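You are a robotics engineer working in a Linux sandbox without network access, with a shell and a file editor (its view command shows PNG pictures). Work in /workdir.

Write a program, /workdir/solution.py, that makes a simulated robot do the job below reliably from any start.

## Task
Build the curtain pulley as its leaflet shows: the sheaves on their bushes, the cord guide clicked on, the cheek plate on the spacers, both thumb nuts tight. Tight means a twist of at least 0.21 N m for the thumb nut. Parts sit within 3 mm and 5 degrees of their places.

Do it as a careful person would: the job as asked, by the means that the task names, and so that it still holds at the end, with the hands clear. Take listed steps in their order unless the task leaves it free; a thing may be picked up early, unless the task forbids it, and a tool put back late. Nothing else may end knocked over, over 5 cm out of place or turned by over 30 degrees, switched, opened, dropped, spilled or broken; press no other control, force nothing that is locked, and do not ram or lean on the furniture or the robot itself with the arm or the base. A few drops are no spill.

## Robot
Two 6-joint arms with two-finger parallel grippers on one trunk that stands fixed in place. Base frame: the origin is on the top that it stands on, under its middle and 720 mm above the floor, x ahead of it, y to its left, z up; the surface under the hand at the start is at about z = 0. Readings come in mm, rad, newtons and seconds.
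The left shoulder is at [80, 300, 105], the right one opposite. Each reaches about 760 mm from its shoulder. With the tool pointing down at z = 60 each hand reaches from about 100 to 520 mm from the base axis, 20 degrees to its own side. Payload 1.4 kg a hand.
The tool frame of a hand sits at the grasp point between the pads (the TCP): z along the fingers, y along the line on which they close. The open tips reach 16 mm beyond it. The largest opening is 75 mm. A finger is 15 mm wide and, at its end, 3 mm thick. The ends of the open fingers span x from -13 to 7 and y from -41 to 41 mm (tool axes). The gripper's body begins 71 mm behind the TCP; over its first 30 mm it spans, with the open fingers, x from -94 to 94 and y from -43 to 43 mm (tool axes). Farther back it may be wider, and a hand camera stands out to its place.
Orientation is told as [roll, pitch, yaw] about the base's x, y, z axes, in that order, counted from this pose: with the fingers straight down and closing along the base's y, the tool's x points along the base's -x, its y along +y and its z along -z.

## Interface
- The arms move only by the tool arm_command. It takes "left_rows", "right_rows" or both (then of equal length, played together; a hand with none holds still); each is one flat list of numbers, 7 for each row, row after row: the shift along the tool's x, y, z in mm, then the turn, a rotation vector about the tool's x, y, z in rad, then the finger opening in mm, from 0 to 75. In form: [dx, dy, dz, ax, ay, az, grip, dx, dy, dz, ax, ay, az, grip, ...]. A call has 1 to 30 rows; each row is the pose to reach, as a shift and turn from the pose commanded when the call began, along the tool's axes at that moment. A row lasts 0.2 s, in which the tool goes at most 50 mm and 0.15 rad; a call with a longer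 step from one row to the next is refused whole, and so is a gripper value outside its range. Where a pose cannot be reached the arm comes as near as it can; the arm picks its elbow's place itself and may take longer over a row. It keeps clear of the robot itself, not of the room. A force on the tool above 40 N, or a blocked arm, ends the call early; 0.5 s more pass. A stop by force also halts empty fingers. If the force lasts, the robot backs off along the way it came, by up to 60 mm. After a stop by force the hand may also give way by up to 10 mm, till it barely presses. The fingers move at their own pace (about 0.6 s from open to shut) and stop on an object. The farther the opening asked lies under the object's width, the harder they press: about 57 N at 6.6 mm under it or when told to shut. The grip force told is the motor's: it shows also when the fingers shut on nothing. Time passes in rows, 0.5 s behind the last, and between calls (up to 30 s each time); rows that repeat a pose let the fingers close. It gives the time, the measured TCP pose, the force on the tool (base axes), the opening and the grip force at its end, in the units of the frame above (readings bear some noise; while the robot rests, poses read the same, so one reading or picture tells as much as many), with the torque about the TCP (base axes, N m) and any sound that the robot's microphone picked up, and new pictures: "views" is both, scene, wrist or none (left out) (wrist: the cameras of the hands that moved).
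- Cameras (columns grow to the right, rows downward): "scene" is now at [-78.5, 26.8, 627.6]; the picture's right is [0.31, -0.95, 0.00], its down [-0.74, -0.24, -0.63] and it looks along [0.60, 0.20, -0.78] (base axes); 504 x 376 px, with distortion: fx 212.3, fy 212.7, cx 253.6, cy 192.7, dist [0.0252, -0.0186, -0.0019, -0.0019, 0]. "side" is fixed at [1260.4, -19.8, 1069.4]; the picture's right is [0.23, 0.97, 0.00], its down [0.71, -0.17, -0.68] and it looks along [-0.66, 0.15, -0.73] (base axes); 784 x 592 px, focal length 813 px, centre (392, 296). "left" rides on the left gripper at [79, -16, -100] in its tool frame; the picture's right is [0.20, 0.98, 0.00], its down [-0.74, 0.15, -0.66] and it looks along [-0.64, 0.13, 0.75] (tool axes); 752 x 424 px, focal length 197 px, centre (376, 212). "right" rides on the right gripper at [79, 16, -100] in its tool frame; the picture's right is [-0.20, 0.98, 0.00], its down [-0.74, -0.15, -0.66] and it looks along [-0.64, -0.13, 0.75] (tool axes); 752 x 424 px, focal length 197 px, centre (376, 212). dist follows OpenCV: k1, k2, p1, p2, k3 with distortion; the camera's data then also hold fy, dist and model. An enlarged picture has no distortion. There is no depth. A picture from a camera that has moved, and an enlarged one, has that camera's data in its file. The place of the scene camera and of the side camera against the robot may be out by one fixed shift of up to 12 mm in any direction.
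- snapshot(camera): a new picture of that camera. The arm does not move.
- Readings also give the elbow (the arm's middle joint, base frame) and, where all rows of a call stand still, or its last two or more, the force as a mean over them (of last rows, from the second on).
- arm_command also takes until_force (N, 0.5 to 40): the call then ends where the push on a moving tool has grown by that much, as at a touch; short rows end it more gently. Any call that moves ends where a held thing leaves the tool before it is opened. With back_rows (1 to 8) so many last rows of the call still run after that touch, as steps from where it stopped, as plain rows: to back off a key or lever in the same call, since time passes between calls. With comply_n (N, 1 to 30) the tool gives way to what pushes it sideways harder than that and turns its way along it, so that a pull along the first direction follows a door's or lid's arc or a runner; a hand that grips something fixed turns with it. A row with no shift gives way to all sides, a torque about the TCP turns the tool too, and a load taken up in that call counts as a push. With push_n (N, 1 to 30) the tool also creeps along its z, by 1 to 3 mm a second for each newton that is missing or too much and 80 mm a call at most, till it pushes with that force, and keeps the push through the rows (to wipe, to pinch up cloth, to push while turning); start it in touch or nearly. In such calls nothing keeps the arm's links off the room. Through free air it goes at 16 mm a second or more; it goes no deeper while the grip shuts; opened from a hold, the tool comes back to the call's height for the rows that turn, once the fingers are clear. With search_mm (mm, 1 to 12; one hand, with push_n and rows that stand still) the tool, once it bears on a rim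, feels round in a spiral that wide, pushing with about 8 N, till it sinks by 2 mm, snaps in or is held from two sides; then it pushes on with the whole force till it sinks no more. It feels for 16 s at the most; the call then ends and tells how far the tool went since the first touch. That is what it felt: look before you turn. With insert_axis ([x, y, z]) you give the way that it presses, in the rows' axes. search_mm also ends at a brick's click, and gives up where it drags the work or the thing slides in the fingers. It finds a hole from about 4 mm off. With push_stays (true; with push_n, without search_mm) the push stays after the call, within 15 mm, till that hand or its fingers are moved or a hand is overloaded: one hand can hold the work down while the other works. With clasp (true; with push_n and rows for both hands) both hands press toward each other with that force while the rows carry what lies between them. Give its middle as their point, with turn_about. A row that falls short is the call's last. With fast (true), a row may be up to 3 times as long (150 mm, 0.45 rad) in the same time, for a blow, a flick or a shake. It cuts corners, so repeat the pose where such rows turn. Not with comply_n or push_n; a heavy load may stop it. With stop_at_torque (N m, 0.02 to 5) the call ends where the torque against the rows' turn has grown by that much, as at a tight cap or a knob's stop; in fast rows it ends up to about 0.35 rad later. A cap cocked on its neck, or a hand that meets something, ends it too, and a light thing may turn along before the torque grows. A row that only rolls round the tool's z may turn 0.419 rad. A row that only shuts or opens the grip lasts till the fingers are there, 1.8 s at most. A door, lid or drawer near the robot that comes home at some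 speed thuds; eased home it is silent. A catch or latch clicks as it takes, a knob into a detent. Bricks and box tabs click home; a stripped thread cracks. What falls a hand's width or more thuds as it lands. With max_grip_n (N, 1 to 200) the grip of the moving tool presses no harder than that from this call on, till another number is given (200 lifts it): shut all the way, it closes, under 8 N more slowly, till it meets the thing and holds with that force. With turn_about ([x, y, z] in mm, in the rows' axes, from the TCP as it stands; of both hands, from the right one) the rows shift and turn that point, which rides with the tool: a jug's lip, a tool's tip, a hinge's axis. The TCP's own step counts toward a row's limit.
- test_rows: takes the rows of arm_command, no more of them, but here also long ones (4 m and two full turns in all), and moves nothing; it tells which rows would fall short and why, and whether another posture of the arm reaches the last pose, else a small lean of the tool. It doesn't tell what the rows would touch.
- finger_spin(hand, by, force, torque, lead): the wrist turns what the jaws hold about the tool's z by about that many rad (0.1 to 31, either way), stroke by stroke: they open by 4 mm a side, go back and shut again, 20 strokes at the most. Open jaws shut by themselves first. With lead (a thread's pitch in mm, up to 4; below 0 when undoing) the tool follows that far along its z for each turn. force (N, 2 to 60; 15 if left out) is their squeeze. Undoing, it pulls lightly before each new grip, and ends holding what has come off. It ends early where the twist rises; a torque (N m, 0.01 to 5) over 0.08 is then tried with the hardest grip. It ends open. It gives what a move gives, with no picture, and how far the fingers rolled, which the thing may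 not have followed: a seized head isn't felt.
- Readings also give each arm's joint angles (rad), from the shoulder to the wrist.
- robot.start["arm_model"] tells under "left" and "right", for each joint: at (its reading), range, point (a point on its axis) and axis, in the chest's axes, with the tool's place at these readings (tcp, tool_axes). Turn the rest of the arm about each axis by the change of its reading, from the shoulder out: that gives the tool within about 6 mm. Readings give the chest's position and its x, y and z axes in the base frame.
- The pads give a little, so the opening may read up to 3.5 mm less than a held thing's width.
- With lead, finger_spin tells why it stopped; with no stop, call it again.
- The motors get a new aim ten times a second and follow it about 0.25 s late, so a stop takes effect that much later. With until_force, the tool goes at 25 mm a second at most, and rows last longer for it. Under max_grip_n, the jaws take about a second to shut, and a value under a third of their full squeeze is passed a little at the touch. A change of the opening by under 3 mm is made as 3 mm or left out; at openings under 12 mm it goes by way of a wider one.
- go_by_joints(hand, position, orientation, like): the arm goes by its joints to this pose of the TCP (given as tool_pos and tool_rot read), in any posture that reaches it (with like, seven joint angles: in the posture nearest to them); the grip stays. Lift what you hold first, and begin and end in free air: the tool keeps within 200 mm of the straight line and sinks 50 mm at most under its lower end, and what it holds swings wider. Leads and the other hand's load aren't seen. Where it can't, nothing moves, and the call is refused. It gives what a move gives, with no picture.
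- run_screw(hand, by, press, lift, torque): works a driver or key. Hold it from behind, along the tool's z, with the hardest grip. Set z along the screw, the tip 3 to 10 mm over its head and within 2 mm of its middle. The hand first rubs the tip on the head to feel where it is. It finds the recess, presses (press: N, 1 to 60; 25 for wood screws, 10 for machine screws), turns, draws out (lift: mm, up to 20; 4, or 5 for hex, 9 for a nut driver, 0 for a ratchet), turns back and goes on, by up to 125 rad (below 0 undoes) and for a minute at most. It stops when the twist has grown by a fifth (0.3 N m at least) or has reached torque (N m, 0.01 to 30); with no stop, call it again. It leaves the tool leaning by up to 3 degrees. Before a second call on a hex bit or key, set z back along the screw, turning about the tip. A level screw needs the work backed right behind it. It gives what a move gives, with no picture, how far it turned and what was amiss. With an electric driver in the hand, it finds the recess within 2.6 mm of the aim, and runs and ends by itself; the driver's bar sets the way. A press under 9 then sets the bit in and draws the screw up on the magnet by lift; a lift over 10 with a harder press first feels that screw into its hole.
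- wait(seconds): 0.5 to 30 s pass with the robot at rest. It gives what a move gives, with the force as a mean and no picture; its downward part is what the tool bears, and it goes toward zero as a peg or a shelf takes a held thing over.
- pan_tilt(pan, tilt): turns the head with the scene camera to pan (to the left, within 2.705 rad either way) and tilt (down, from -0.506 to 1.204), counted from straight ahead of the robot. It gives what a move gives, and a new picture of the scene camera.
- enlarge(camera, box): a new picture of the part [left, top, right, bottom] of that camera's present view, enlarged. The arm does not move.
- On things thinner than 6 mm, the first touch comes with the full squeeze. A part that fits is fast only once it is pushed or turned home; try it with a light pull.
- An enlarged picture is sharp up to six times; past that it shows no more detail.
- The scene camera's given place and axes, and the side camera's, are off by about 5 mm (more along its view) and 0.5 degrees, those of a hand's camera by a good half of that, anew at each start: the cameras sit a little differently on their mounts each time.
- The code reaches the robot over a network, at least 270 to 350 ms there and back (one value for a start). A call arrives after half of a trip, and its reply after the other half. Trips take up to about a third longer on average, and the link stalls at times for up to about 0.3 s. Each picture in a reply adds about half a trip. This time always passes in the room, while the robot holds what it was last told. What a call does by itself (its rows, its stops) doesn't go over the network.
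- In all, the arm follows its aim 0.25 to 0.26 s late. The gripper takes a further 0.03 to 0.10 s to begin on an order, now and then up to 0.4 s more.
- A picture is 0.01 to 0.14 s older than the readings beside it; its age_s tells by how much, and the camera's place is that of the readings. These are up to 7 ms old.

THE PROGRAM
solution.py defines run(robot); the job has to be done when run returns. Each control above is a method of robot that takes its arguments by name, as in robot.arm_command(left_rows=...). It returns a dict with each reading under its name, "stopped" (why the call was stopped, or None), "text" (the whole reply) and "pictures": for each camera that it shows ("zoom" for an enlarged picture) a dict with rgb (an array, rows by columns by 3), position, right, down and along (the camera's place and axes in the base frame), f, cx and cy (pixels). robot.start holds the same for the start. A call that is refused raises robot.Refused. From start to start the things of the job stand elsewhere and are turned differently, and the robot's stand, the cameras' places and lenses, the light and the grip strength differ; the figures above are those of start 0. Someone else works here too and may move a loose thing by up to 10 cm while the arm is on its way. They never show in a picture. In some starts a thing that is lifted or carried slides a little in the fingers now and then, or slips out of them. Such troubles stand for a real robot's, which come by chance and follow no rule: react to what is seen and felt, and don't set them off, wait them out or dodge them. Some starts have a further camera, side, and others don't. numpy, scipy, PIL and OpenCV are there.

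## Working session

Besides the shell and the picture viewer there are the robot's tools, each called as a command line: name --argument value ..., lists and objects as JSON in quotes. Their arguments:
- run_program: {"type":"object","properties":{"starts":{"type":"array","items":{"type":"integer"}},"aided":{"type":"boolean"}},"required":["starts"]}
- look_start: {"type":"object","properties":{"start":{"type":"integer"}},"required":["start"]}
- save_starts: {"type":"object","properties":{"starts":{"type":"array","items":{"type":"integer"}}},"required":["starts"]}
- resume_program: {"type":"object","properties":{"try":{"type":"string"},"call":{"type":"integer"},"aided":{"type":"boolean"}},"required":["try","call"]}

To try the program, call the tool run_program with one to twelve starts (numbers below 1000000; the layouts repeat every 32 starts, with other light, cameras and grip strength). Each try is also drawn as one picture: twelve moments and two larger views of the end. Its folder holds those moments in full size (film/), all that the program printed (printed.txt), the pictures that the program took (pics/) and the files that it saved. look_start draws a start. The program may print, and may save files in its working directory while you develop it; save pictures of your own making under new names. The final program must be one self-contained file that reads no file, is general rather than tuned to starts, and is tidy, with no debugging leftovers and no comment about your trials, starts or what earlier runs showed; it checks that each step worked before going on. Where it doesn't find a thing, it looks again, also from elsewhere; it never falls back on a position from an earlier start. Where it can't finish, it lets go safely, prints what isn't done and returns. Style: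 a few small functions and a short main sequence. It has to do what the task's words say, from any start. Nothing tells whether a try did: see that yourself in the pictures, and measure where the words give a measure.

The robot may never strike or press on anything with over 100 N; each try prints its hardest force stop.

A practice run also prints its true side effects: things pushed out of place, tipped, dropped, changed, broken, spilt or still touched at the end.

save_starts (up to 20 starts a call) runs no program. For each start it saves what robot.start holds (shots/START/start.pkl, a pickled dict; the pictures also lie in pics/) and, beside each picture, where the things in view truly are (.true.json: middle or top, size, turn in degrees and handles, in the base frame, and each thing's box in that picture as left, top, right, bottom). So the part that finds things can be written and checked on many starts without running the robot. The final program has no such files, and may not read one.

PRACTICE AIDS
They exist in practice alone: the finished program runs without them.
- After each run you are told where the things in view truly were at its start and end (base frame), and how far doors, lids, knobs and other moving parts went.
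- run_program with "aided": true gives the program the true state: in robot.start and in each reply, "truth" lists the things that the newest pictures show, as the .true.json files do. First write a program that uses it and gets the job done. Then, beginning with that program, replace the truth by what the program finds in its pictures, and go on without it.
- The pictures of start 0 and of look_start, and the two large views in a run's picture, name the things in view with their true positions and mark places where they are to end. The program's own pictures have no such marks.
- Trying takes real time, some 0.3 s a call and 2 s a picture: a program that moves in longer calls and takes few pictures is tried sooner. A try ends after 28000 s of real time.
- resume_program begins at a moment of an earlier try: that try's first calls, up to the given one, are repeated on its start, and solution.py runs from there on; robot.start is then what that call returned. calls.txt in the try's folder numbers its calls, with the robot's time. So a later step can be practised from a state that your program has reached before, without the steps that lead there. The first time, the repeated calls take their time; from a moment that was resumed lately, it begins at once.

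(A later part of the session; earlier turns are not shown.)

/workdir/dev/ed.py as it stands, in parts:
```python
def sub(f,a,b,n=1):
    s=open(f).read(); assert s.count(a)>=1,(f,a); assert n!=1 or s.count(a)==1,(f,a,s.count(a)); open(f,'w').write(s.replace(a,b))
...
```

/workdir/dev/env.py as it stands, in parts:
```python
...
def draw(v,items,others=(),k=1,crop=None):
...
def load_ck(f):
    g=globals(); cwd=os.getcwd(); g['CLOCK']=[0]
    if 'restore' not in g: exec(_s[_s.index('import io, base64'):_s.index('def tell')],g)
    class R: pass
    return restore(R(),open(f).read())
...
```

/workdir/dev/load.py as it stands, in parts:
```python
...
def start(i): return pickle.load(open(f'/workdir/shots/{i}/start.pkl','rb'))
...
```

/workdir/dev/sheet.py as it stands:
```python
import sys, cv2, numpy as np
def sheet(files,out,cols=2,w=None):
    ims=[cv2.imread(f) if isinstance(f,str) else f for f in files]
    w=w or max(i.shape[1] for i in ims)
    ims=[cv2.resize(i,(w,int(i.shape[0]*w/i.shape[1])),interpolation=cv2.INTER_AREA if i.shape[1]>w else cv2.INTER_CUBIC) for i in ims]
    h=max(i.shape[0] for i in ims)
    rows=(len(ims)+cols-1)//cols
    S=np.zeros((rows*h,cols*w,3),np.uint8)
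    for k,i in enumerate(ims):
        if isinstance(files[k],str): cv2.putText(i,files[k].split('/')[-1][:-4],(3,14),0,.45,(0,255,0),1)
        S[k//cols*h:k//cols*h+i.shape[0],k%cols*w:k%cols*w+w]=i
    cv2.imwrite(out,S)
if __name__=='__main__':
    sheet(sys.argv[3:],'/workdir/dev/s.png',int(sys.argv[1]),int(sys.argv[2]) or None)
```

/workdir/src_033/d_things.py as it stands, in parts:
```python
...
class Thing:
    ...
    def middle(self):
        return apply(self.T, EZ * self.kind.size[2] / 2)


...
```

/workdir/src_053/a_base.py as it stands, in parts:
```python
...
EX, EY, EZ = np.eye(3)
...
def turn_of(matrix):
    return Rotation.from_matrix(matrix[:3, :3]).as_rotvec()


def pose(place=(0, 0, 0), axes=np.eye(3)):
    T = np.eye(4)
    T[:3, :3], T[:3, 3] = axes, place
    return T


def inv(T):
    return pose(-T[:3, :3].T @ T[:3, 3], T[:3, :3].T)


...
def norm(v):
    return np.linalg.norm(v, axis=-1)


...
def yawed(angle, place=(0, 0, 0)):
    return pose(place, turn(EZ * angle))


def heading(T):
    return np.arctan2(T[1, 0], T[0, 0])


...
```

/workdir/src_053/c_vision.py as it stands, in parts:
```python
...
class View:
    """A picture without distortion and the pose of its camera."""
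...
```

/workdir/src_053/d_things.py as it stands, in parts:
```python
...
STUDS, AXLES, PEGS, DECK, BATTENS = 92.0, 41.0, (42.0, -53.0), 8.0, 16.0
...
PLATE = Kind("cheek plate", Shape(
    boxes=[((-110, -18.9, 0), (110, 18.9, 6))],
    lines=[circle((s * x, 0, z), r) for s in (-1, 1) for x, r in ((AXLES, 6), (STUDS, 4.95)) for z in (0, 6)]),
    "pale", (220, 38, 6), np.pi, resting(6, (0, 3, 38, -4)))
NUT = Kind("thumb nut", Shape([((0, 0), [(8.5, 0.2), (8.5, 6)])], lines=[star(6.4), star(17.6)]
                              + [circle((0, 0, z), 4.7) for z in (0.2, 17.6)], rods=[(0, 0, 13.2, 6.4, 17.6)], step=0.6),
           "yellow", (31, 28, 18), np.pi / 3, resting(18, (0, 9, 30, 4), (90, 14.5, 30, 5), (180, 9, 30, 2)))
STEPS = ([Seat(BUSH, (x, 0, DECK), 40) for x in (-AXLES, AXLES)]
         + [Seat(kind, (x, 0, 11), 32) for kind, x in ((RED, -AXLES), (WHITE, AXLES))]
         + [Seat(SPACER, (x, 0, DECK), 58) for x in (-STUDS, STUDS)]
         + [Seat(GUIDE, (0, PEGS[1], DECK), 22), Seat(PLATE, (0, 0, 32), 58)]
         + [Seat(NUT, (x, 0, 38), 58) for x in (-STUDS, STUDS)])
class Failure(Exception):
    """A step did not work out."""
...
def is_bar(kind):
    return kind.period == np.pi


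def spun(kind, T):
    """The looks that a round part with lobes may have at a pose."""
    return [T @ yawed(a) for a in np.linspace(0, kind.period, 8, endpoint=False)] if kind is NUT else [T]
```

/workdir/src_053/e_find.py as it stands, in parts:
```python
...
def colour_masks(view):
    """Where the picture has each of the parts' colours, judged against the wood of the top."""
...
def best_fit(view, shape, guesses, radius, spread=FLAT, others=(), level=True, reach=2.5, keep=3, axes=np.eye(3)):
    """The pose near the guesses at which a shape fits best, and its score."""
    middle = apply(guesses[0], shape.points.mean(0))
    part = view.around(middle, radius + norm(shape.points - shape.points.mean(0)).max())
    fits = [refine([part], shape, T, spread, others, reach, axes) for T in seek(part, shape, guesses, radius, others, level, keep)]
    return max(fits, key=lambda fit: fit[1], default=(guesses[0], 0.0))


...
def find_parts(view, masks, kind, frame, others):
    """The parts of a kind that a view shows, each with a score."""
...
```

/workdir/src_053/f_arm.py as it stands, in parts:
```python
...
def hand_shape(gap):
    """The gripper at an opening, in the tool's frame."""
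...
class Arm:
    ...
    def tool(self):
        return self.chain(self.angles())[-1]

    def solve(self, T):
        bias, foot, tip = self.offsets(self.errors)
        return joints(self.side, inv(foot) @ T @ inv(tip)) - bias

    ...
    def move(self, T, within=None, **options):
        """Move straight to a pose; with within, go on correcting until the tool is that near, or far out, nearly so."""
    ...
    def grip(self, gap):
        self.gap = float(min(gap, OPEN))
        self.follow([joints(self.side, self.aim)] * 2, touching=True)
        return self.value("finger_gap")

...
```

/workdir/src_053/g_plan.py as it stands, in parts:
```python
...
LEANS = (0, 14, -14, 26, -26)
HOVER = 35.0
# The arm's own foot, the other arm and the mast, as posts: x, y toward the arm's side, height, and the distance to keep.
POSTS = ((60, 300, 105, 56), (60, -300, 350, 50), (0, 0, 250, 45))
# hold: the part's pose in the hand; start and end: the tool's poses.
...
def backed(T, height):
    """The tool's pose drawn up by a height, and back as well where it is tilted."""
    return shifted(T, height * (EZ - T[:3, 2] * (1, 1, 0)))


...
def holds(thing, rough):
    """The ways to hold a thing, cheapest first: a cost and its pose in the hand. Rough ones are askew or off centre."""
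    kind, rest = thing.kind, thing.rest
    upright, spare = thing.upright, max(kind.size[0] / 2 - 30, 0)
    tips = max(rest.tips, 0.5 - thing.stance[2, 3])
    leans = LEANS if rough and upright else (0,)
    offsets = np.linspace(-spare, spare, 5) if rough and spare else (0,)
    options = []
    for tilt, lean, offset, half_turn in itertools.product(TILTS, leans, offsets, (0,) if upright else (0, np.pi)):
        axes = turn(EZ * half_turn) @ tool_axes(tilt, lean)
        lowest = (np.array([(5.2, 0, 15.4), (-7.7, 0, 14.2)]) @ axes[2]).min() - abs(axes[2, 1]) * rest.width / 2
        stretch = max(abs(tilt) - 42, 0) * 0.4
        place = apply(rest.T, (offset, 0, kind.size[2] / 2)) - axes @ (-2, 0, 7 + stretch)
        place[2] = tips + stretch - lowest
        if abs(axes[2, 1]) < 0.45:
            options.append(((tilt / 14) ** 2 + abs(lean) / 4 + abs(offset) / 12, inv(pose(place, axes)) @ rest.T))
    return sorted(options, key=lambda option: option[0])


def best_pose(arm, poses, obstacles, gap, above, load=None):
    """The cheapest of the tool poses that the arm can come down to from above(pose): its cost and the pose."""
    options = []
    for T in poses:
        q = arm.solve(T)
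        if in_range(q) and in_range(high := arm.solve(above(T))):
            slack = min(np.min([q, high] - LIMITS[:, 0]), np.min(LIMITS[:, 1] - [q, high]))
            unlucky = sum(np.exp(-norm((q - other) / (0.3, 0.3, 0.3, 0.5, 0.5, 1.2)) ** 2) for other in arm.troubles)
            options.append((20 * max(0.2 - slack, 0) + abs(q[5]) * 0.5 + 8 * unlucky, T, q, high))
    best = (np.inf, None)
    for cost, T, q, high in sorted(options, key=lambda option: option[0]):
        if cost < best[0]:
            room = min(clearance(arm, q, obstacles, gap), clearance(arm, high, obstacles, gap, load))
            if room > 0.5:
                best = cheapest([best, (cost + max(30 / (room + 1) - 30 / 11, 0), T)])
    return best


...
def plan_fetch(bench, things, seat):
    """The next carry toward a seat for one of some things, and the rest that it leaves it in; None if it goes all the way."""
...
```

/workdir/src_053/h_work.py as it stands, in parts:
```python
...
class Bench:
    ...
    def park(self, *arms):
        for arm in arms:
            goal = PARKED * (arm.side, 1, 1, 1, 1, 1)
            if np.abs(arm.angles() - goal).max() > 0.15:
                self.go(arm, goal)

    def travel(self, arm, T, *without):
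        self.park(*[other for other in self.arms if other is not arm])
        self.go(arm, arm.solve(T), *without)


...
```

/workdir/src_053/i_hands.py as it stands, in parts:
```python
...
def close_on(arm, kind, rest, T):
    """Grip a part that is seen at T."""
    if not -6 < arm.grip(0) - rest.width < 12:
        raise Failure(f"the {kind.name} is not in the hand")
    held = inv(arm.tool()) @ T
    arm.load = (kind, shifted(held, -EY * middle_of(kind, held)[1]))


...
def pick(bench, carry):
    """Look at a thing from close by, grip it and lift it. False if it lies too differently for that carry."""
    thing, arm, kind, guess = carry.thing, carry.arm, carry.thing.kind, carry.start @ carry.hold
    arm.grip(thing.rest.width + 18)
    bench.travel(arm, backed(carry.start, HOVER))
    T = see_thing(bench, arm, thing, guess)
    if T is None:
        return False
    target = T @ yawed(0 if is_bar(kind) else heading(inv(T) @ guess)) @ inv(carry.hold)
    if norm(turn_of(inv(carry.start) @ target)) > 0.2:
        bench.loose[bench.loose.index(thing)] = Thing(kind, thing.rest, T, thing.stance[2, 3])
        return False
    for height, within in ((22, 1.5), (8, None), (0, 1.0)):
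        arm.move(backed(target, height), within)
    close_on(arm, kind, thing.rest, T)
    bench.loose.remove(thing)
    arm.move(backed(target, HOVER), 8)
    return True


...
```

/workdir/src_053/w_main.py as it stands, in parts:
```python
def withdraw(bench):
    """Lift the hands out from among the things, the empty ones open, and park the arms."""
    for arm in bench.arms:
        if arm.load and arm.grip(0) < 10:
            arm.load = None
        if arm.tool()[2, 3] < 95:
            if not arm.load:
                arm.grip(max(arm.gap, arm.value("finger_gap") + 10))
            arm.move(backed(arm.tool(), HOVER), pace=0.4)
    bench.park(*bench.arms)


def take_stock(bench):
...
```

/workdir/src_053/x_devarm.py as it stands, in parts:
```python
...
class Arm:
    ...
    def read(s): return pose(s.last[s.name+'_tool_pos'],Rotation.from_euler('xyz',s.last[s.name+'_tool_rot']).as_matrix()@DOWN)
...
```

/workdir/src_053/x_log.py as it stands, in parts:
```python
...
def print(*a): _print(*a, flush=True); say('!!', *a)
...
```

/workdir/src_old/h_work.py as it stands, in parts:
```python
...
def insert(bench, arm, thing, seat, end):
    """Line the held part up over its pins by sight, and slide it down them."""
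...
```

```bash
cd /workdir; cat src/c_vision.py src/e_find.py
```

```text
class Shape:
    """A rigid thing: turned bodies along its z, boxes, drawn lines such as rims, and rods and hulls without edges."""

    def __init__(self, turned=(), boxes=(), lines=(), rods=(), hulls=(), step=1.5):
        self.rods, self.sides, lines = list(rods), [], list(lines)
        hulls = list(hulls) + [corners(*box) for box in boxes]
        self.hulls = [np.unique(ConvexHull(hull).equations.round(6), axis=0) for hull in hulls]
        for (x, y), profile in turned:
            lines += [circle((x, y, z), r) for r, z in profile]
            for (r0, z0), (r1, z1) in zip(profile, profile[1:]):
                if z1 > z0:
                    self.rods.append((x, y, min(r0, r1), z0, z1))
                if z1 > z0 and r0 == r1:
                    self.sides += [(x, y, z, r0) for z in np.arange(z0 + step / 2, z1, step)]
        for (x0, y0, z0), (x1, y1, z1) in boxes:
            ring = [(x0, y0), (x1, y0), (x1, y1), (x0, y1), (x0, y0)]
            lines += [[(x, y, z) for x, y in ring] for z in (z0, z1)]
            lines += [[(x, y, z0), (x, y, z1)] for x, y in ring[:4]]
        points, ways = [], []
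        for line in lines:
            for a, b in zip(np.array(line, float), np.array(line, float)[1:]):
                n = int(norm(b - a) / (2 * step)) + 1
                points += [a + (b - a) * (k + 0.5) / n for k in range(n)]
                ways += [unit(b - a)] * n
        self.points, self.ways, self.sides = np.reshape(points, (-1, 3)), np.reshape(ways, (-1, 3)), np.reshape(self.sides, (-1, 4))
        self.radius = max(norm(p) for p in itertools.chain(points, *hulls, [(x, y, z) for x, y, _, _, z in self.rods]))

    def joined(self, other, place):
        """This shape with another one that is set at a place on it."""
        both, (x, y, z) = copy.copy(self), place
        both.points, both.ways = np.vstack([self.points, other.points + place]), np.vstack([self.ways, other.ways])
        both.sides = np.vstack([self.sides, other.sides + (x, y, z, 0)])
        both.rods = self.rods + [np.add(rod, (x, y, 0, z, z)) for rod in other.rods]
        both.hulls = self.hulls + [faces @ inv(pose(place)) for faces in other.hulls]
        return both

    def edges(self, eye):
        """Points and directions of all edges, with the limbs of the round bodies as seen from eye."""
        toward = eye[:2] - self.sides[:, :2]
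        angle, spread = np.arctan2(toward[:, 1], toward[:, 0]), np.arccos(np.minimum(self.sides[:, 3] / norm(toward), 1))
        limbs = [self.sides[:, :3] + self.sides[:, 3:] * np.c_[np.cos(a), np.sin(a), 0 * a]
                 for a in (angle + spread, angle - spread)]
        return np.vstack([self.points] + limbs), np.vstack([self.ways, np.tile(EZ, (2 * len(angle), 1))])

    def hides(self, points, eye, grow=-0.12):
        """Which points lie behind or within this shape, seen from eye."""
        ray = eye - points
        ray[np.abs(ray) < 1e-6] = 1e-6
        hidden = np.zeros(len(points), bool)
        for faces in self.hulls:
            rate = ray @ faces[:, :3].T + 1e-9
            cut = (grow - points @ faces[:, :3].T - faces[:, 3]) / rate
            hidden |= np.where(rate < 0, cut, 0).max(1, initial=0) < np.where(rate > 0, cut, 1).min(1, initial=1)
        flat = (ray[:, :2] ** 2).sum(1)
        for x, y, r, z0, z1 in self.rods:
            a, b = (z0 - grow - points[:, 2]) / ray[:, 2], (z1 + grow - points[:, 2]) / ray[:, 2]
            first, last = np.maximum(np.minimum(a, b), 0), np.minimum(np.maximum(a, b), 1)
            off = points[:, :2] - (x, y)
            nearest = np.clip(-(off * ray[:, :2]).sum(1) / flat, first, last)
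            hidden |= (first < last) & (norm(off + nearest[:, None] * ray[:, :2]) < r + grow)
        return hidden

    def distance(self, points):
        """How far each point lies outside this shape, at least."""
        x, y, r, z0, z1 = np.reshape(self.rods, (-1, 5, 1)).transpose(1, 0, 2)
        rods = np.maximum(np.hypot(points[:, 0] - x, points[:, 1] - y) - r, np.maximum(z0 - points[:, 2], points[:, 2] - z1))
        return np.vstack([rods] + [(points @ faces[:, :3].T + faces[:, 3]).max(1) for faces in self.hulls]).min(0)


def corners(low, high):
    return list(itertools.product(*zip(low, high)))


def circle(centre, radius, u=EX, v=EY):
    n = int(np.clip(radius * 4, 24, 80))
    angle = np.linspace(0, 2 * np.pi, n + 1)[:, None]
    return np.array(centre) + (u * np.cos(angle) + v * np.sin(angle)) * radius / np.cos(np.pi / n)


class View:
    """A picture without distortion and the pose of its camera."""

    def __init__(self, picture, camera=None):
        self.rgb, self.f, self.centre = picture["rgb"], picture["f"], np.array([picture["cx"], picture["cy"]]) - 0.5
        self.told = pose(picture["position"], np.c_[picture["right"], picture["down"], picture["along"]])
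        self.camera = self.told if camera is None else camera
        self.image = cv2.GaussianBlur(np.sqrt(self.rgb.astype(np.float32) + 8) * 22, (0, 0), 0.7)
        self.size = np.array(self.rgb.shape[1::-1])

    def around(self, place, radius):
        """The part of the picture that shows a ball around a place."""
        middle, half = self.project(place), radius * self.f / max(apply(inv(self.camera), place)[2], 20) * 1.3 + 12
        low = np.clip(middle - half, 0, self.size - 24).astype(int)
        high = np.clip(middle + half, low + 24, self.size).astype(int)
        part = copy.copy(self)
        part.rgb, part.image = self.rgb[low[1]:high[1], low[0]:high[0]], self.image[low[1]:high[1], low[0]:high[0]]
        part.centre, part.size = self.centre - low, high - low
        return part

    def project(self, points):
        p = apply(inv(self.camera), points)
        return p[..., :2] / np.maximum(p[..., 2:], 1e-3) * self.f + self.centre

    def ray(self, pixels):
        p = (np.asarray(pixels, float) - self.centre) / self.f
        return np.concatenate([p, np.ones_like(p[..., :1])], -1) @ self.camera[:3, :3].T

    def on_level(self, pixels, z):
        ray = self.ray(pixels)
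        return self.camera[:3, 3] + ray * (z - self.camera[2, 3]) / ray[..., 2:]

    def within(self, pixels, border=2):
        return np.all((pixels > border) & (pixels < self.size - 1 - border), -1)

    def sample(self, pixels, image=None):
        p = np.asarray(pixels, np.float32).reshape(len(pixels), -1, 2)
        values = cv2.remap(self.image if image is None else image, p, None, cv2.INTER_LINEAR, None, cv2.BORDER_REPLICATE)
        return values.reshape(np.shape(pixels)[:-1] + (-1,))

    def outline(self, shape, T, others=()):
        """The edge points of a shape at T that this view shows: their places, pixels and normals in the picture."""
        eye = self.camera[:3, 3]
        points, ways = shape.edges(apply(inv(T), eye))
        seen = ~shape.hides(points, apply(inv(T), eye))
        points, ways = apply(T, points[seen]), ways[seen] @ T[:3, :3].T
        seen = self.within(self.project(points))
        for other, U in others:
            seen &= ~other.hides(apply(inv(U), points), apply(inv(U), eye), 0.3)
        pixels = self.project(points[seen])
        way = unit(self.project(points[seen] + 0.1 * ways[seen]) - pixels)
        return points[seen], pixels, np.c_[-way[:, 1], way[:, 0]]

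    def edge_offsets(self, pixels, normals, reach):
        """How far along each normal the likeliest edge lies, and how clear it is from 0 to 1."""
        step = max(0.5, reach / 16)
        offsets = np.arange(-reach - 2 * step, reach + 2.1 * step, step)
        line = pixels[:, None] + offsets[:, None] * normals[:, None]
        way = np.c_[normals[:, 1], -normals[:, 0]][:, None]
        profile = sum(self.sample(line + s * way) for s in (-1.5, 0, 1.5)) / 3
        slope = norm(profile[:, 2:] - profile[:, :-2]) / (2 * step) / np.sqrt(3)
        before, here, after = slope[:, :-2], slope[:, 1:-1], slope[:, 2:]
        clear = here / (here + 6) * (here >= before) * (here > after)
        k = np.argmax(clear * np.exp(-0.7 * (offsets[2:-2] / reach) ** 2), 1)
        before, here, after, clear = (a[np.arange(len(k)), k] for a in (before, here, after, clear))
        between = 0.5 * (before - after) / np.minimum(before - 2 * here + after, -1e-6)
        return offsets[2:-2][k] + np.clip(between, -1, 1) * step, clear


def refine(views, shape, T, spread, others=(), reach=4.0, axes=np.eye(3)):
    """Fit a shape to the edges in the views. Returns its pose and the share of its outline that lies on edges.

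    spread: how far the pose may lie from T, as three shifts and three turns in the given axes.
    """
    prior, scaled = T, np.kron(np.eye(2), T[:3, :3].T @ axes) / spread
    stiff = scaled @ scaled.T
    for shrink in (1, 1, 0.6, 0.35, 0.2, 0.1, 0, 0):
        rows, gaps, weights, widths = [], [], [], []
        for view in views:
            points, pixels, normals = view.outline(shape, T, others)
            if len(points) < 8:
                continue
            scale = view.f / norm(points - view.camera[:3, 3]).mean()
            width = max(2.0, reach * shrink * scale)
            gap, clear = view.edge_offsets(pixels, normals, width)
            slope = np.stack([((view.project(points + 0.01 * axis) - pixels) * normals).sum(1) * 100
                              for axis in T[:3, :3].T], 1)
            rows.append(np.c_[slope, np.cross(apply(inv(T), points), slope)])
            gaps.append(gap)
            weights.append(clear)
            widths.append(np.full(len(gap), width))
        if not rows:
            return T, 0.0
        J, gap, clear, width = (np.concatenate(a) for a in (rows, gaps, weights, widths))
        back = inv(T) @ prior
        change = np.zeros(6)
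        for narrow in (0.6, 0.4, 0.3, 0.3):
            weight = clear ** 2 / (1 + ((gap - J @ change) / (narrow * width)) ** 2) ** 2 / (0.5 * width) ** 2
            pull = J.T @ (gap * weight) + stiff @ np.r_[back[:3, 3], turn_of(back)]
            change = np.linalg.solve(J.T @ (J * weight[:, None]) + stiff, pull)
        T = T @ pose(change[:3], turn(change[3:]))
    return T, float(np.mean((np.abs(gap - J @ change) < 1.2) * np.minimum(clear * 2, 1)))


def edge_maps(view, shrink):
    """How clear an edge is at each place of the shrunken picture, for each of twelve directions of its normal."""
    small = cv2.GaussianBlur(cv2.resize(view.image, None, fx=1 / shrink, fy=1 / shrink, interpolation=cv2.INTER_AREA), (0, 0), 0.6)
    gx, gy = cv2.Sobel(small, -1, 1, 0) / 8, cv2.Sobel(small, -1, 0, 1) / 8
    xx, yy, xy = (gx * gx).mean(2), (gy * gy).mean(2), (gx * gy).mean(2)
    strength, angle = np.sqrt(xx + yy), 0.5 * np.arctan2(2 * xy, xx - yy)
    maps = []
    for k in range(12):
        clear = strength / (strength + 8) * np.cos(angle - k * np.pi / 12) ** 8
        maps.append(cv2.GaussianBlur(clear - cv2.blur(clear, (7, 7)) * 0.7, (0, 0), 0.7).astype(np.float32))
    return maps


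def seek(view, shape, guesses, radius, others=(), level=False, keep=3):
    """The poses, best first, at which a shape's outline matches the picture within radius of the guesses.

    The shape is shifted across the line of sight, or with level, at its height.
    """
    eye, start = view.camera[:3, 3], guesses[0][:3, 3]
    scale = view.f / max(apply(inv(view.camera), start)[2], 20)
    extent = np.ptp(shape.points, axis=0).max()
    shrink = max(1.0, scale * max(0.6, extent / 150))
    maps, reach = edge_maps(view, shrink), int(radius * scale / shrink) + 1
    maps = [np.pad(m, reach + 1) for m in maps]
    falloff = 1 - 0.25 * (np.mgrid[-reach:reach + 1, -reach:reach + 1] ** 2).sum(0) / reach ** 2
    found = []
    for T in guesses:
        _, pixels, normals = view.outline(shape, T, others)
        if len(pixels) < 12:
            continue
        every = len(pixels) // 250 + 1
        cells = np.rint((pixels[::every] + 0.5) / shrink - 0.5).astype(int) + 1
        kinds = np.rint(np.arctan2(normals[::every, 1], normals[::every, 0]) * 12 / np.pi).astype(int) % 12
        score = sum(maps[k][v:v + 2 * reach + 1, u:u + 2 * reach + 1] for k, (u, v) in zip(kinds, cells))
        score = score * falloff / len(cells)
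        for _ in range(keep):
            v, u = np.unravel_index(np.argmax(score), score.shape)
            middle = apply(T, shape.points.mean(0))
            pixel = view.project(middle) + (np.array([u, v]) - reach) * shrink
            place = view.on_level(pixel, middle[2]) if level else eye + unit(view.ray(pixel)) * norm(middle - eye)
            found.append((score[v, u], shifted(T, place - middle)))
            score[max(v - 3, 0):v + 4, max(u - 3, 0):u + 4] = -1
    return [T for _, T in sorted(found, key=lambda f: -f[0])[:keep]]


FLAT, LOOSE, UPRIGHT = [15, 15, 15, 0.01, 0.01, 0.1], [30, 30, 30, 0.1, 0.1, 0.1], [30, 30, 3, 0.005, 0.005, 0.1]


def stitch(tiles):
    """One picture from enlarged parts of the same view."""
    f = np.mean([t["f"] for t in tiles])
    corners = np.array([(np.array([(0, 0), t["rgb"].shape[1::-1]]) - (t["cx"], t["cy"])) * f / t["f"] for t in tiles])
    low = corners[:, 0].min(0)
    size = tuple((corners[:, 1].max(0) - low).astype(int))
    total, weights = np.zeros(size[::-1] + (3,), np.float32), np.full(size[::-1], 1e-3, np.float32)
    for tile, (corner, _) in zip(tiles, corners):
        k = f / tile["f"]
        move = np.c_[np.eye(2) * k, corner - low + (k - 1) / 2]
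        ramps = [np.minimum(np.arange(n), np.arange(n)[::-1]) for n in tile["rgb"].shape[:2]]
        weight = cv2.warpAffine(np.minimum.outer(*ramps).astype(np.float32), move, size)
        total += cv2.warpAffine(tile["rgb"], move, size, flags=cv2.INTER_CUBIC) * weight[..., None]
        weights += weight
    return dict(tiles[0], rgb=(total / weights[..., None] + 0.5).astype(np.uint8), f=f, cx=-low[0], cy=-low[1])


def colour_masks(view):
    """Where the picture has each of the parts' colours, judged against the wood of the top."""
    logs = np.log(cv2.GaussianBlur(view.rgb, (0, 0), 0.8).astype(np.float32) + 10)
    tones = np.dstack([logs[..., 0] - logs[..., 1], logs[..., 2] - logs[..., 1], logs.mean(2)])
    some = tones[::5, ::5].reshape(-1, 3)
    warmth = some[:, 0] - some[:, 1]
    wood = np.median(some[warmth > 0.6 * np.percentile(warmth, 90)], 0)
    red, blue, light = np.moveaxis(tones - wood, 2, 0)
    plain = (blue > 0.14) & (blue < 0.45) & (red < -0.06)
    return {"red": (red > 0.35) & (blue > -0.05), "blue": (blue > 0.5) & (red < -0.25),
            "yellow": (blue < -0.2) & (red < 0.15), "bronze": (blue < -0.22) & (red > 0.02),
            "grey": plain, "pale": plain & (light > -0.05), "dark": plain & (light < -0.05)}


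def blobs(view, mask, height, width, count, others=()):
    """The places at a height where a patch of that width stands out from its surroundings in a mask."""
    step = max(1.5, width / 10)
    grid = np.stack(np.meshgrid(np.arange(-120, 880, step), np.arange(-720, 720, step), [height]), -1)[:, :, 0]
    pixels = view.project(grid)
    plan = view.sample(pixels, mask.astype(np.float32))[..., 0] * view.within(pixels)
    score = cv2.GaussianBlur(plan, (0, 0), 0.35 * width / step) - cv2.GaussianBlur(plan, (0, 0), 0.9 * width / step)
    span = int(width / step) | 1
    peaks = (score == cv2.dilate(score, np.ones((span, span)))) & (score > 0.03)
    places = grid[peaks][np.argsort(-score[peaks])]
    for other, U in others:
        places = places[~other.hides(apply(inv(U), places), apply(inv(U), view.camera[:3, 3]), 2)]
    return places[:count]


def best_fit(view, shape, guesses, radius, spread=FLAT, others=(), level=True, reach=2.5, keep=3, axes=np.eye(3)):
    """The pose near the guesses at which a shape fits best, and its score."""
    middle = apply(guesses[0], shape.points.mean(0))
    part = view.around(middle, radius + norm(shape.points - shape.points.mean(0)).max())
    fits = [refine([part], shape, T, spread, others, reach, axes) for T in seek(part, shape, guesses, radius, others, level, keep)]
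    return max(fits, key=lambda fit: fit[1], default=(guesses[0], 0.0))


def polish(view, shape, poses, spread, others, axes=np.eye(3)):
    """The best of close fits from nearer and farther than some poses, as edges side by side may pass for one another."""
    rays = [(T, unit(apply(T, shape.points.mean(0)) - view.camera[:3, 3])) for T in poses]
    fits = [refine([view], shape, shifted(T, ray * s), spread, others, 1, axes) for T, ray in rays for s in (0, -2, 2, -4, 4)]
    return max(fits, key=lambda fit: fit[1])


def find_frame(view, shape, last):
    """The pose of the frame, whose shape includes what is on it: near where it last was, or else at a dark patch."""
    for place in [last[:3, 3] for _ in range(last is not None)] + list(blobs(view, colour_masks(view)["dark"], DECK, 130, 4)):
        guesses = [yawed(a, place * (1, 1, 0)) for a in np.radians(np.arange(0, 360, 4))]
        T, score = best_fit(view, shape, guesses, 50 if last is None else 110, reach=4)
        if score > 0.55:
            return T
    return None


def find_leaflet(view, others):
    """The leaflet's pose, or None: where its face best covers what is pale and the most of its edges fit."""
    eye, pale = view.camera[:3, 3], colour_masks(view)["pale"].astype(np.float32) - 0.4
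    grid = np.mgrid[0:view.size[1]:4, 0:view.size[0]:4][::-1].transpose(1, 2, 0)
    shown = shows(view, eye + 1500 * unit(view.ray(grid.reshape(-1, 2))), others).reshape(grid.shape[:2])
    pale *= cv2.resize(shown.astype(np.float32), tuple(view.size))
    sheet = np.array([(u, v, 0) for u in np.linspace(-231, 231, 12) for v in np.linspace(-15, 315, 12)])
    inside = (np.abs(sheet[:, 0]) < 210) & (np.abs(sheet[:, 1] - 150) < 150)
    weights = np.where(inside, 1 / inside.sum(), -0.7 / (~inside).sum())
    places, covers = np.array([(x, y, 0) for x in range(250, 800, 15) for y in range(-400, 400, 15)]), []
    for face in (yawed(a) @ LEAN for a in np.radians(np.arange(-200, 21, 5))):
        facing = places[(eye - places) @ face[:3, 2] > 100]
        scores = view.sample(view.project(apply(face, sheet) + facing[:, None]), pale)[..., 0] @ weights if len(facing) else []
        covers += [(scores[k], yawed(heading(face), facing[k])) for k in np.argsort(scores)[-12:]]
    fits = []
    for _, T in sorted(covers, key=lambda option: -option[0])[:300]:
        T, score = refine([view], LEAFLET, T, UPRIGHT, others, 25)
        fits.append((len(view.outline(LEAFLET, T, others)[0]) * (score - 0.72), T))
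    evidence, T = max(fits, key=lambda fit: fit[0])
    return levelled(T) if evidence > 15 else None


def coloured(view, mask, shape, T):
    """The share of a shape's picture that a mask covers."""
    area = np.zeros(view.size[::-1], np.uint8)
    cv2.fillConvexPoly(area, cv2.convexHull(view.project(apply(T, shape.points)).astype(np.int32)), 1)
    return mask[area > 0].sum() / max(area.sum(), 1)


def has_bore(view, thing):
    """Whether the end of a spacer that faces the camera is a bright ring round a dark hole."""
    z = 24.0 * (apply(inv(thing.T), view.camera[:3, 3])[2] > 12)
    hole, ring = (view.sample(view.project(apply(thing.T, circle((0, 0, z), r)))).mean(1) for r in (2, 7))
    return np.percentile(ring, 15) > 1.2 * np.median(hole)


def fit_thing(view, kind, rest, place, others):
    """The part in one rest that best fits near a place on the ground, and its score."""
    period = kind.period if abs(rest.T[2, 2]) > 0.99 or is_bar(kind) else 2 * np.pi
    guesses = [yawed(a, place) @ rest.T for a in np.arange(0, period + 0.01, min(0.2, 10 / kind.size[0]))]
    spread, ground = [8, 8, 0.1, 0.003, 0.003, 0.2 if period else 0.001], place[2]
    T, score = best_fit(view, kind.shape, guesses, 0.5 * kind.size[0] + 10, spread, others)
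    if kind is PLATE:
        battens = refine([view], REST, levelled(T), [3, 2, 0.1, 0.003, 0.003, 0.01], others + [(kind.shape, T)], 2)[1]
        flat, other = refine([view], kind.shape, pose(view.on_level(view.project(T[:3, 3]), 0), T[:3, :3]), spread, others, 2)
        if other > score + battens - 0.5:
            T, score, ground = flat, other, 0
    shown = len(view.outline(kind.shape, T, others)[0]) / max(len(view.outline(kind.shape, T)[0]), 40)
    thing = Thing(kind, rest, T, ground)
    if kind is SPACER:
        score += 0.1 if has_bore(view, thing) else -0.1
    return thing, score * min(shown / 0.6, 1) + 0.12 * (kind.shape is SHEAVE)


def find_parts(view, masks, kind, frame, others):
    """The parts of a kind that a view shows, each with a score."""
    found, mask = [], masks[kind.colour]
    for place in blobs(view, mask, min(kind.size[1:]), kind.size[1], 16 if kind.colour in ("grey", "pale") else 6, others):
        if any(norm(thing.middle[:2] - place[:2]) < kind.size[0] / 2 and score > 0.9 for thing, score in found):
            continue
        on_deck = FRAME.distance(apply(inv(frame), [(*place[:2], 5)]))[0] < 0
        best, place[2] = (None, 0.7), BATTENS if kind is PLATE else DECK * on_deck
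        for rest in kind.rests:
            if best[1] < 0.9:
                thing, score = fit_thing(view, kind, rest, place, others)
                if score > best[1] + 0.03 and coloured(view, mask, kind.shape, thing.T) > 0.15:
                    best = (thing, score)
        found += [best] if best[0] else []
    return found


def panorama(robot, camera, lens, places, times):
    """An enlarged view, tile by tile, of the part of a camera's picture that shows some places."""
    pixels = np.clip(lens.project(places), 0, lens.size - 1)
    tile, low = (lens.size / times).astype(int), pixels.min(0).astype(int)
    cells = np.unique((pixels - low) // (tile - 3), axis=0)
    boxes = [[int(a) for a in (*corner, *(corner + tile))] for corner in np.minimum(low + cells * (tile - 3), lens.size - tile)]
    return View(stitch([robot.enlarge(camera=camera, box=box)["pictures"]["zoom"] for box in boxes]), lens.camera)


def shows(view, places, others):
    """Which places a view shows."""
    shown = view.within(view.project(places), 12)
    for shape, T in others:
        shown &= ~shape.hides(apply(inv(T), places), apply(inv(T), view.camera[:3, 3]), 10)
    return shown
```

```bash
cd /workdir; python3 - <<'EOF'
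import re,glob,collections,numpy as np
S=collections.defaultdict(list); H=collections.defaultdict(list)
for d in sorted(glob.glob('/workdir/runs/05[124]_*/')):
    L=open(d+'trace.txt').read().split('\n')
    for i,l in enumerate(L):
        m=re.match(r'\s*[\d.]+\s+fit ([a-z ]+) \[(\d+)\] ([\d.]+)',l)
        if not m or m[1] in('frame','hand'): continue
        (S if re.search(r'\d pick  ',L[i-1]) else H)[m[1]].append((float(m[3]),d.split('/')[-2][4:]+':'+m[2]))
for n,D in (('pick',S),('other',H)):
    for k,v in D.items():
        v.sort(); a=np.array([x[0] for x in v]); print(n,k,len(a),np.percentile(a,[5,25,50]).round(2),[x for x in v[:7]] if n=='pick' else '')
EOF
cat dev/t_plan.py; cat dev/ed.py
```

```text
pick bush 79 [0.42 0.82 0.85] [(0.13, 'start169:54'), (0.14, 'start59:51'), (0.18, 'start44:49'), (0.23, 'start64:54'), (0.44, 'start59:66'), (0.71, 'start169:56'), (0.78, 'start137:66')]
pick red sheave 76 [0.81 0.86 0.9 ] [(0.16, 'start73:124'), (0.21, 'start62:145'), (0.79, 'start60:113'), (0.81, 'start169:113'), (0.81, 'start95:114'), (0.82, 'start105:86'), (0.82, 'start127:109')]
pick spacer 66 [0.89 0.92 0.93] [(0.87, 'start60:140'), (0.87, 'start60:153'), (0.88, 'start53:162'), (0.89, 'start169:142'), (0.89, 'start42:127'), (0.89, 'start53:175'), (0.89, 'start95:166')]
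pick cord guide 103 [0.33 0.91 0.95] [(0.25, 'start59:223'), (0.28, 'start53:216'), (0.28, 'start59:173'), (0.3, 'start64:188'), (0.31, 'start79:160'), (0.33, 'start93:171'), (0.36, 'start32:164')]
pick cheek plate 40 [0.32 0.92 0.96] [(0.32, 'start131:244'), (0.32, 'start67:226'), (0.32, 'start99:220'), (0.63, 'start131:246'), (0.64, 'start131:252'), (0.86, 'start60:202'), (0.86, 'start95:364')]
pick thumb nut 62 [0.73 0.77 0.8 ] [(0.21, 'start32:254'), (0.28, 'start127:296'), (0.68, 'start67:243'), (0.73, 'start50:286'), (0.74, 'start95:379'), (0.75, 'start60:270'), (0.75, 'start62:292')]
other bush 493 [0.74 0.81 0.84] 
other red sheave 999 [0.86 0.9  0.93] 
other spacer 460 [0.8  0.9  0.93] 
other cord guide 674 [0.85 0.9  0.95] 
other cheek plate 238 [0.57 0.9  0.96] 
other thumb nut 1143 [0.71 0.78 0.81] 
from env import *
import time
def ready(i):
    b=bench_of(i)
    if b.frame is None: b=load_ck(sorted(glob.glob('/workdir/runs/033_start58/ck_*'))[0]); b.seated=[]
    b.fixtures[BEHIND]=b.fixtures[LEAFLET]
    for a in b.arms: a.doubt=0
    return b
def chain(b,seat,only=None):
    out=''
    for k in range(7):
        things=[t for t in b.loose if t.kind is seat.kind and (only is None or t is only)]
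        if not things: return 'none'
        direct,rest=plan_fetch(b,things,seat); end=np.sign(apply(inv(b.fixtures[LEAFLET]), things[0].middle)[0])
        if direct.cost>22 and not b.made_way and plan_fetch(swung(b,end),things,seat)[0].cost<direct.cost-4:
            try: plan_nudge(b,end); out+='NUDGE'; b.fixtures=swung(b,end).fixtures; b.made_way=True; continue
            except Failure: out+='NONUDGE'
        if direct.arm is None: out+='XXX'; break
        by=1-clearance(direct.arm,direct.arm.solve(direct.start),b.obstacles(direct.thing),min(direct.thing.rest.width+18,75))
        tag='%s%.0f%s%s'%(direct.arm.name[0],direct.cost,'L%.0f'%np.degrees(np.arcsin(direct.start[2,1])) if abs(direct.start[2,1])>.1 else '','by%.0f/t%.0f'%(by,np.degrees(np.arccos(-direct.start[2,2]))) if by>1 else '')
        if rest is None: out+=tag; break
        new=Thing(seat.kind,rest,direct.end@direct.hold); only=only and new
        out+='<%s>'%tag; b.loose=[new if t is direct.thing else t for t in b.loose]
    b.loose.remove(direct.thing or things[0]); return out
if __name__=='__main__':
  for i in map(int,sys.argv[1:]):
    b=ready(i); t0=time.time(); out=[]
    for seat in STEPS:
        out.append(chain(b,seat))
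        if seat.kind is NUT:
            a,h,an=plan_strokes(b,seat); out.append('[%s%d/%.0f]'%(a.name[0],len(an),np.degrees(np.arccos(-h[2,2]))))
        b.seated.append(seat)
    print(i,' '.join(out),'t%.0f'%(time.time()-t0),flush=True)
def sub(f,a,b,n=1):
    s=open(f).read(); assert s.count(a)>=1,(f,a); assert n!=1 or s.count(a)==1,(f,a,s.count(a)); open(f,'w').write(s.replace(a,b))
def cut(f,a,b,new):
    s=open(f).read(); i=s.index(a); j=s.index(b,i) if b else len(s); open(f,'w').write(s[:i]+new+s[j:])
A,B,C,D,E,F,G,H,I,W,X,M=['/workdir/src/'+n+'.py' for n in 'a_base b_kin c_vision d_things e_find f_arm g_plan h_work i_hands w_main x_log x_main2'.split()]
```

```bash
cd /workdir; cat > dev/t_pl.py <<'EOF'
from env import *
def vw(f):
    im,fo,c,cam=pickle.load(open(f,'rb')); rgb=cv2.imdecode(im,1)
    v=View(dict(rgb=rgb,f=fo,cx=c[0]+.5,cy=c[1]+.5,position=cam[:3,3],right=cam[:3,0],down=cam[:3,1],along=cam[:3,2])); return v
if __name__=='__main__':
  b=load_ck('/workdir/runs/054_start131/ck_547_cheekplate.txt'); ims=[]
  for f in ['054_start131/view245.pkl']+[x[14:] for x in sorted(glob.glob('/workdir/runs/054_start131/view28*.pkl'))[:2]+glob.glob('/workdir/runs/052_start67/view227.pkl')+glob.glob('/workdir/runs/054_start99/view221.pkl')]:
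    v=vw('/workdir/runs/'+f); arm=b.arms[0]; others=[(hand_shape(56),v.camera@inv(arm.mount))] if v.size[0]<800 else []
    found=find_parts(v,colour_masks(v),PLATE,b.frame,others)
    print(f,[(t.middle.round(0),round(np.degrees(heading(t.T))),round(s,2)) for t,s in found])
    im=draw(v,[(PLATE.shape,t.T) for t,s in found]); cv2.imwrite('/tmp/p%d.png'%len(ims),im); ims.append('/tmp/p%d.png'%len(ims))
  os.system('python3 /workdir/dev/sheet.py 3 600 '+' '.join(ims))
EOF
cd dev; python3 t_pl.py
```

```text
054_start131/view245.pkl [(array([166., 131.,   3.]), 84, 0.75), (array([596., 387.,  19.]), 34, 0.85)]
054_start131/view284.pkl []
054_start131/view287.pkl []
052_start67/view227.pkl []
054_start99/view221.pkl []
```

View /workdir/dev/s.png

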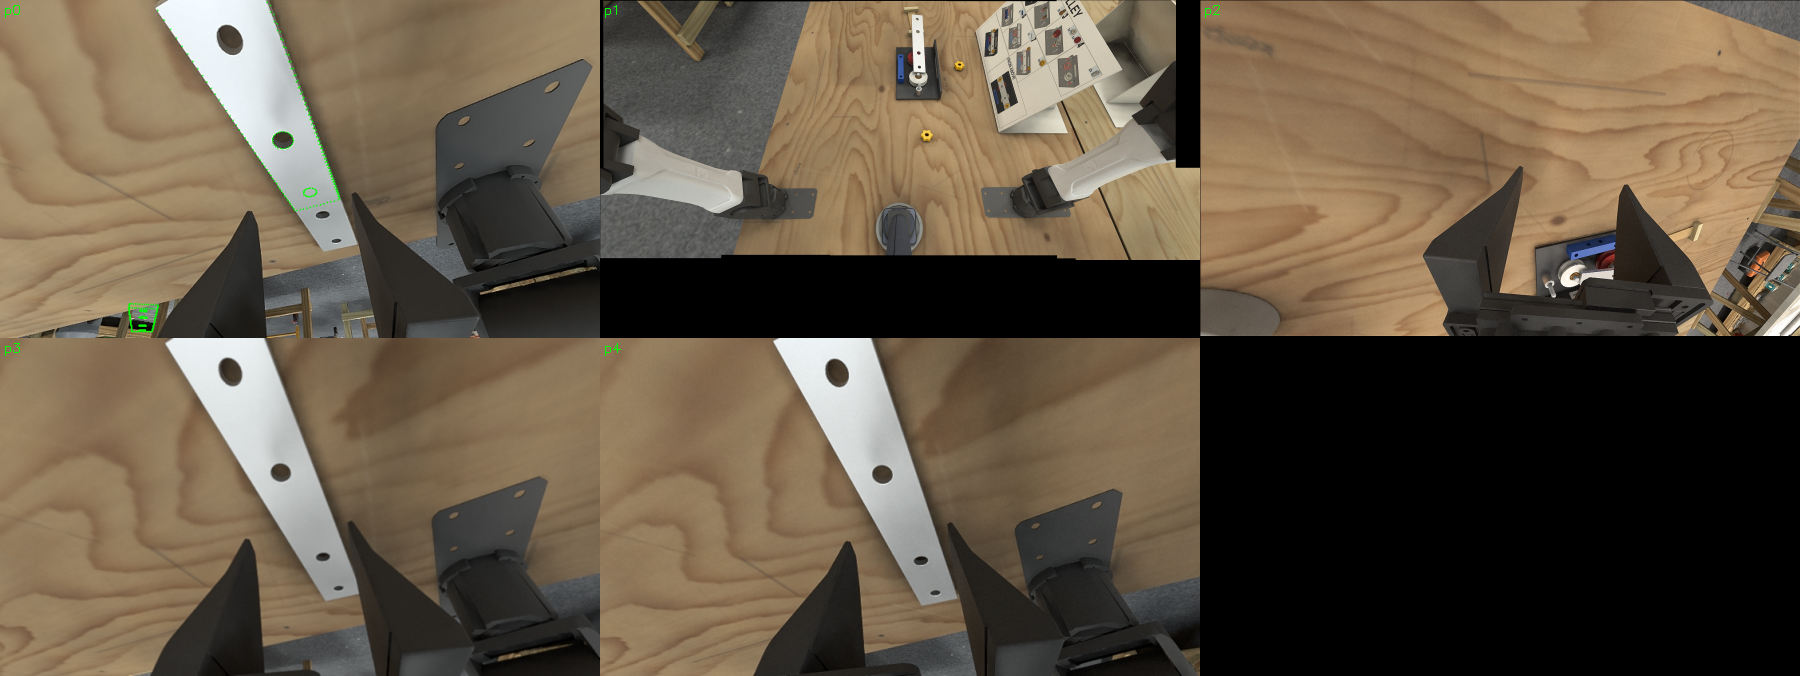

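```bash
cd /workdir/dev; python3 - <<'EOF'
from env import *
for f in ['054_start127/ck_732_thumbnut.txt','054_start259/ck_140_bush.txt','054_start131/ck_547_cheekplate.txt']+[x[14:] for x in glob.glob('/workdir/runs/052_start67/ck_*spacer*')+glob.glob('/workdir/runs/052_start95/ck_*nut*')]:
    b=load_ck('/workdir/runs/'+f); seat=STEPS[len(b.seated)]
    c,r=plan_fetch(b,[t for t in b.loose if t.kind is seat.kind],seat)
    if c.arm: print(f,round(c.cost,1),r is None,c.arm.solve(c.start),c.arm.solve(c.end)[2])
EOF
python3 - <<'EOF'
import sys; sys.path.insert(0,'/workdir/dev')
from ed import *
sub(I,'''    arm.grip(0)
    bench.travel(arm, backed(start, HOVER))''','''    bench.park(*bench.arms)
    arm.grip(0)
    bench.travel(arm, backed(start, HOVER))''')
sub(G,"leans = LEANS if rough and upright else (0,)","leans = LEANS if rough and upright and not is_bar(kind) else (0,)")
sub(G,'''            options.append((20 * max(0.2 - slack, 0) + abs(q[5]) * 0.5 + 8 * unlucky, T, q, high))''',
'''            options.append((20 * max(0.2 - slack, 0) + 25 * max(STRETCHED - q[2], 0) + abs(q[5]) * 0.5 + 8 * unlucky, T, q, high))''')
sub(G,"HOVER = 35.0\n","HOVER = 35.0\nSTRETCHED = 0.8  # an elbow that is straighter than this sets the hand down poorly\n")
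sub(D,'''def spun(kind, T):
    """The looks that a round part with lobes may have at a pose."""
    return [T @ yawed(a) for a in np.linspace(0, kind.period, 8, endpoint=False)] if kind is NUT else [T]''',
'''def variants(kind, T):
    """The poses that may pass for T at a glance: a nut with its lobes turned, or the plate slid on by a hole."""
    if kind is PLATE:
        return [T @ pose(EX * x) for x in (0, 2 * AXLES, -2 * AXLES, STUDS - AXLES, AXLES - STUDS)]
    return [T @ yawed(a) for a in np.linspace(0, kind.period, 8, endpoint=False)] if kind is NUT else [T]''')
sub(I,"spun(","variants(",3)
sub(E,'''    if kind is PLATE:
        battens''','''    if kind is PLATE:
        T, score = best_fit(view, kind.shape, variants(kind, T), 6, spread, others)
        battens''')
sub(I,'''    if norm(turn_of(inv(carry.start) @ target)) > 0.2:''','''    if norm(turn_of(inv(carry.start) @ target)) > 0.2 or norm(target[:3, 3] - carry.start[:3, 3]) > 35:''')
sub(I,'''        arm.move(backed(target, height), within)
    close_on''','''        arm.move(backed(target, height), within)
    if norm(arm.tool()[:3, 3] - target[:3, 3]) > 6:
        raise Failure(f"the hand does not come to rest at the {kind.name}")
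    close_on''')
EOF
cd /workdir/dev; python3 t_pl.py
sed -i "s/        if rest is None: out+=tag; break/        q2=min(direct.arm.solve(T)[2] for T in (direct.start,direct.end)); tag+='e%.0f'%(q2*100)*(q2<.8)\n        if rest is None: out+=tag; break/" t_plan.py
(python3 t_plan.py 3 31 0 1 2 4 5 6 7 8 10 11 12 13 14 15 > /tmp/a.txt 2>&1 &  python3 t_plan.py 9 16 17 18 19 20 21 22 23 24 25 26 27 28 29 30 > /tmp/b.txt 2>&1; wait); cat /tmp/a.txt /tmp/b.txt
```

```text
054_start127/ck_732_thumbnut.txt 14.2 True [-0.123  1.213  0.503  0.784  0.536  0.474] 2.499552922717721
054_start259/ck_140_bush.txt 8.7 True [-0.408  1.207  0.422  0.953  0.102  0.114] 1.4291962418176736
054_start131/ck_547_cheekplate.txt 19.9 False [ 0.345  1.221  0.434  0.696 -0.065  0.188] 1.9167805560388227
052_start67/ck_357_spacer.txt 24.0 False [0.163 1.249 0.486 0.545 0.518 0.592] 2.239317223087288
052_start67/ck_294_spacer.txt 4.9 True [0.925 0.487 1.634 0.503 0.065 0.122] 0.971807253663312
052_start95/ck_716_thumbnut.txt 4.2 True [-1.077  0.718  1.234  1.048  0.031 -0.017] 1.6868342910799314
052_start95/ck_889_thumbnut.txt 14.1 True [-0.128  1.217  0.497  0.775  0.533  0.457] 2.507418513636001
054_start131/view245.pkl [(array([793., 411.,  19.]), 138, 0.74), (array([597., 388.,  19.]), 34, 0.85)]
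054_start131/view284.pkl []
054_start131/view287.pkl []
052_start67/view227.pkl [(array([176., 154.,   3.]), 85, 0.74)]
054_start99/view221.pkl [(array([156., 174.,   3.]), 83, 0.74)]
Traceback (most recent call last):
  File "/workdir/dev/t_plan.py", line 30, in <module>
    out.append(chain(b,seat))
               ~~~~~^^^^^^^^
  File "/workdir/dev/t_plan.py", line 21, in chain
    q2=min(direct.arm.solve(T)[2] for T in (direct.start,direct.end)); tag+='e%.0f'%(q2*100)*(q2<.8)
                                                                            ~~~~~~~~~~~~~~~~^^~~~~~~
TypeError: can't multiply sequence by non-int of type 'numpy.bool'
Traceback (most recent call last):
  File "/workdir/dev/t_plan.py", line 30, in <module>
    out.append(chain(b,seat))
               ~~~~~^^^^^^^^
  File "/workdir/dev/t_plan.py", line 21, in chain
    q2=min(direct.arm.solve(T)[2] for T in (direct.start,direct.end)); tag+='e%.0f'%(q2*100)*(q2<.8)
                                                                            ~~~~~~~~~~~~~~~~^^~~~~~~
TypeError: can't multiply sequence by non-int of type 'numpy.bool'
```

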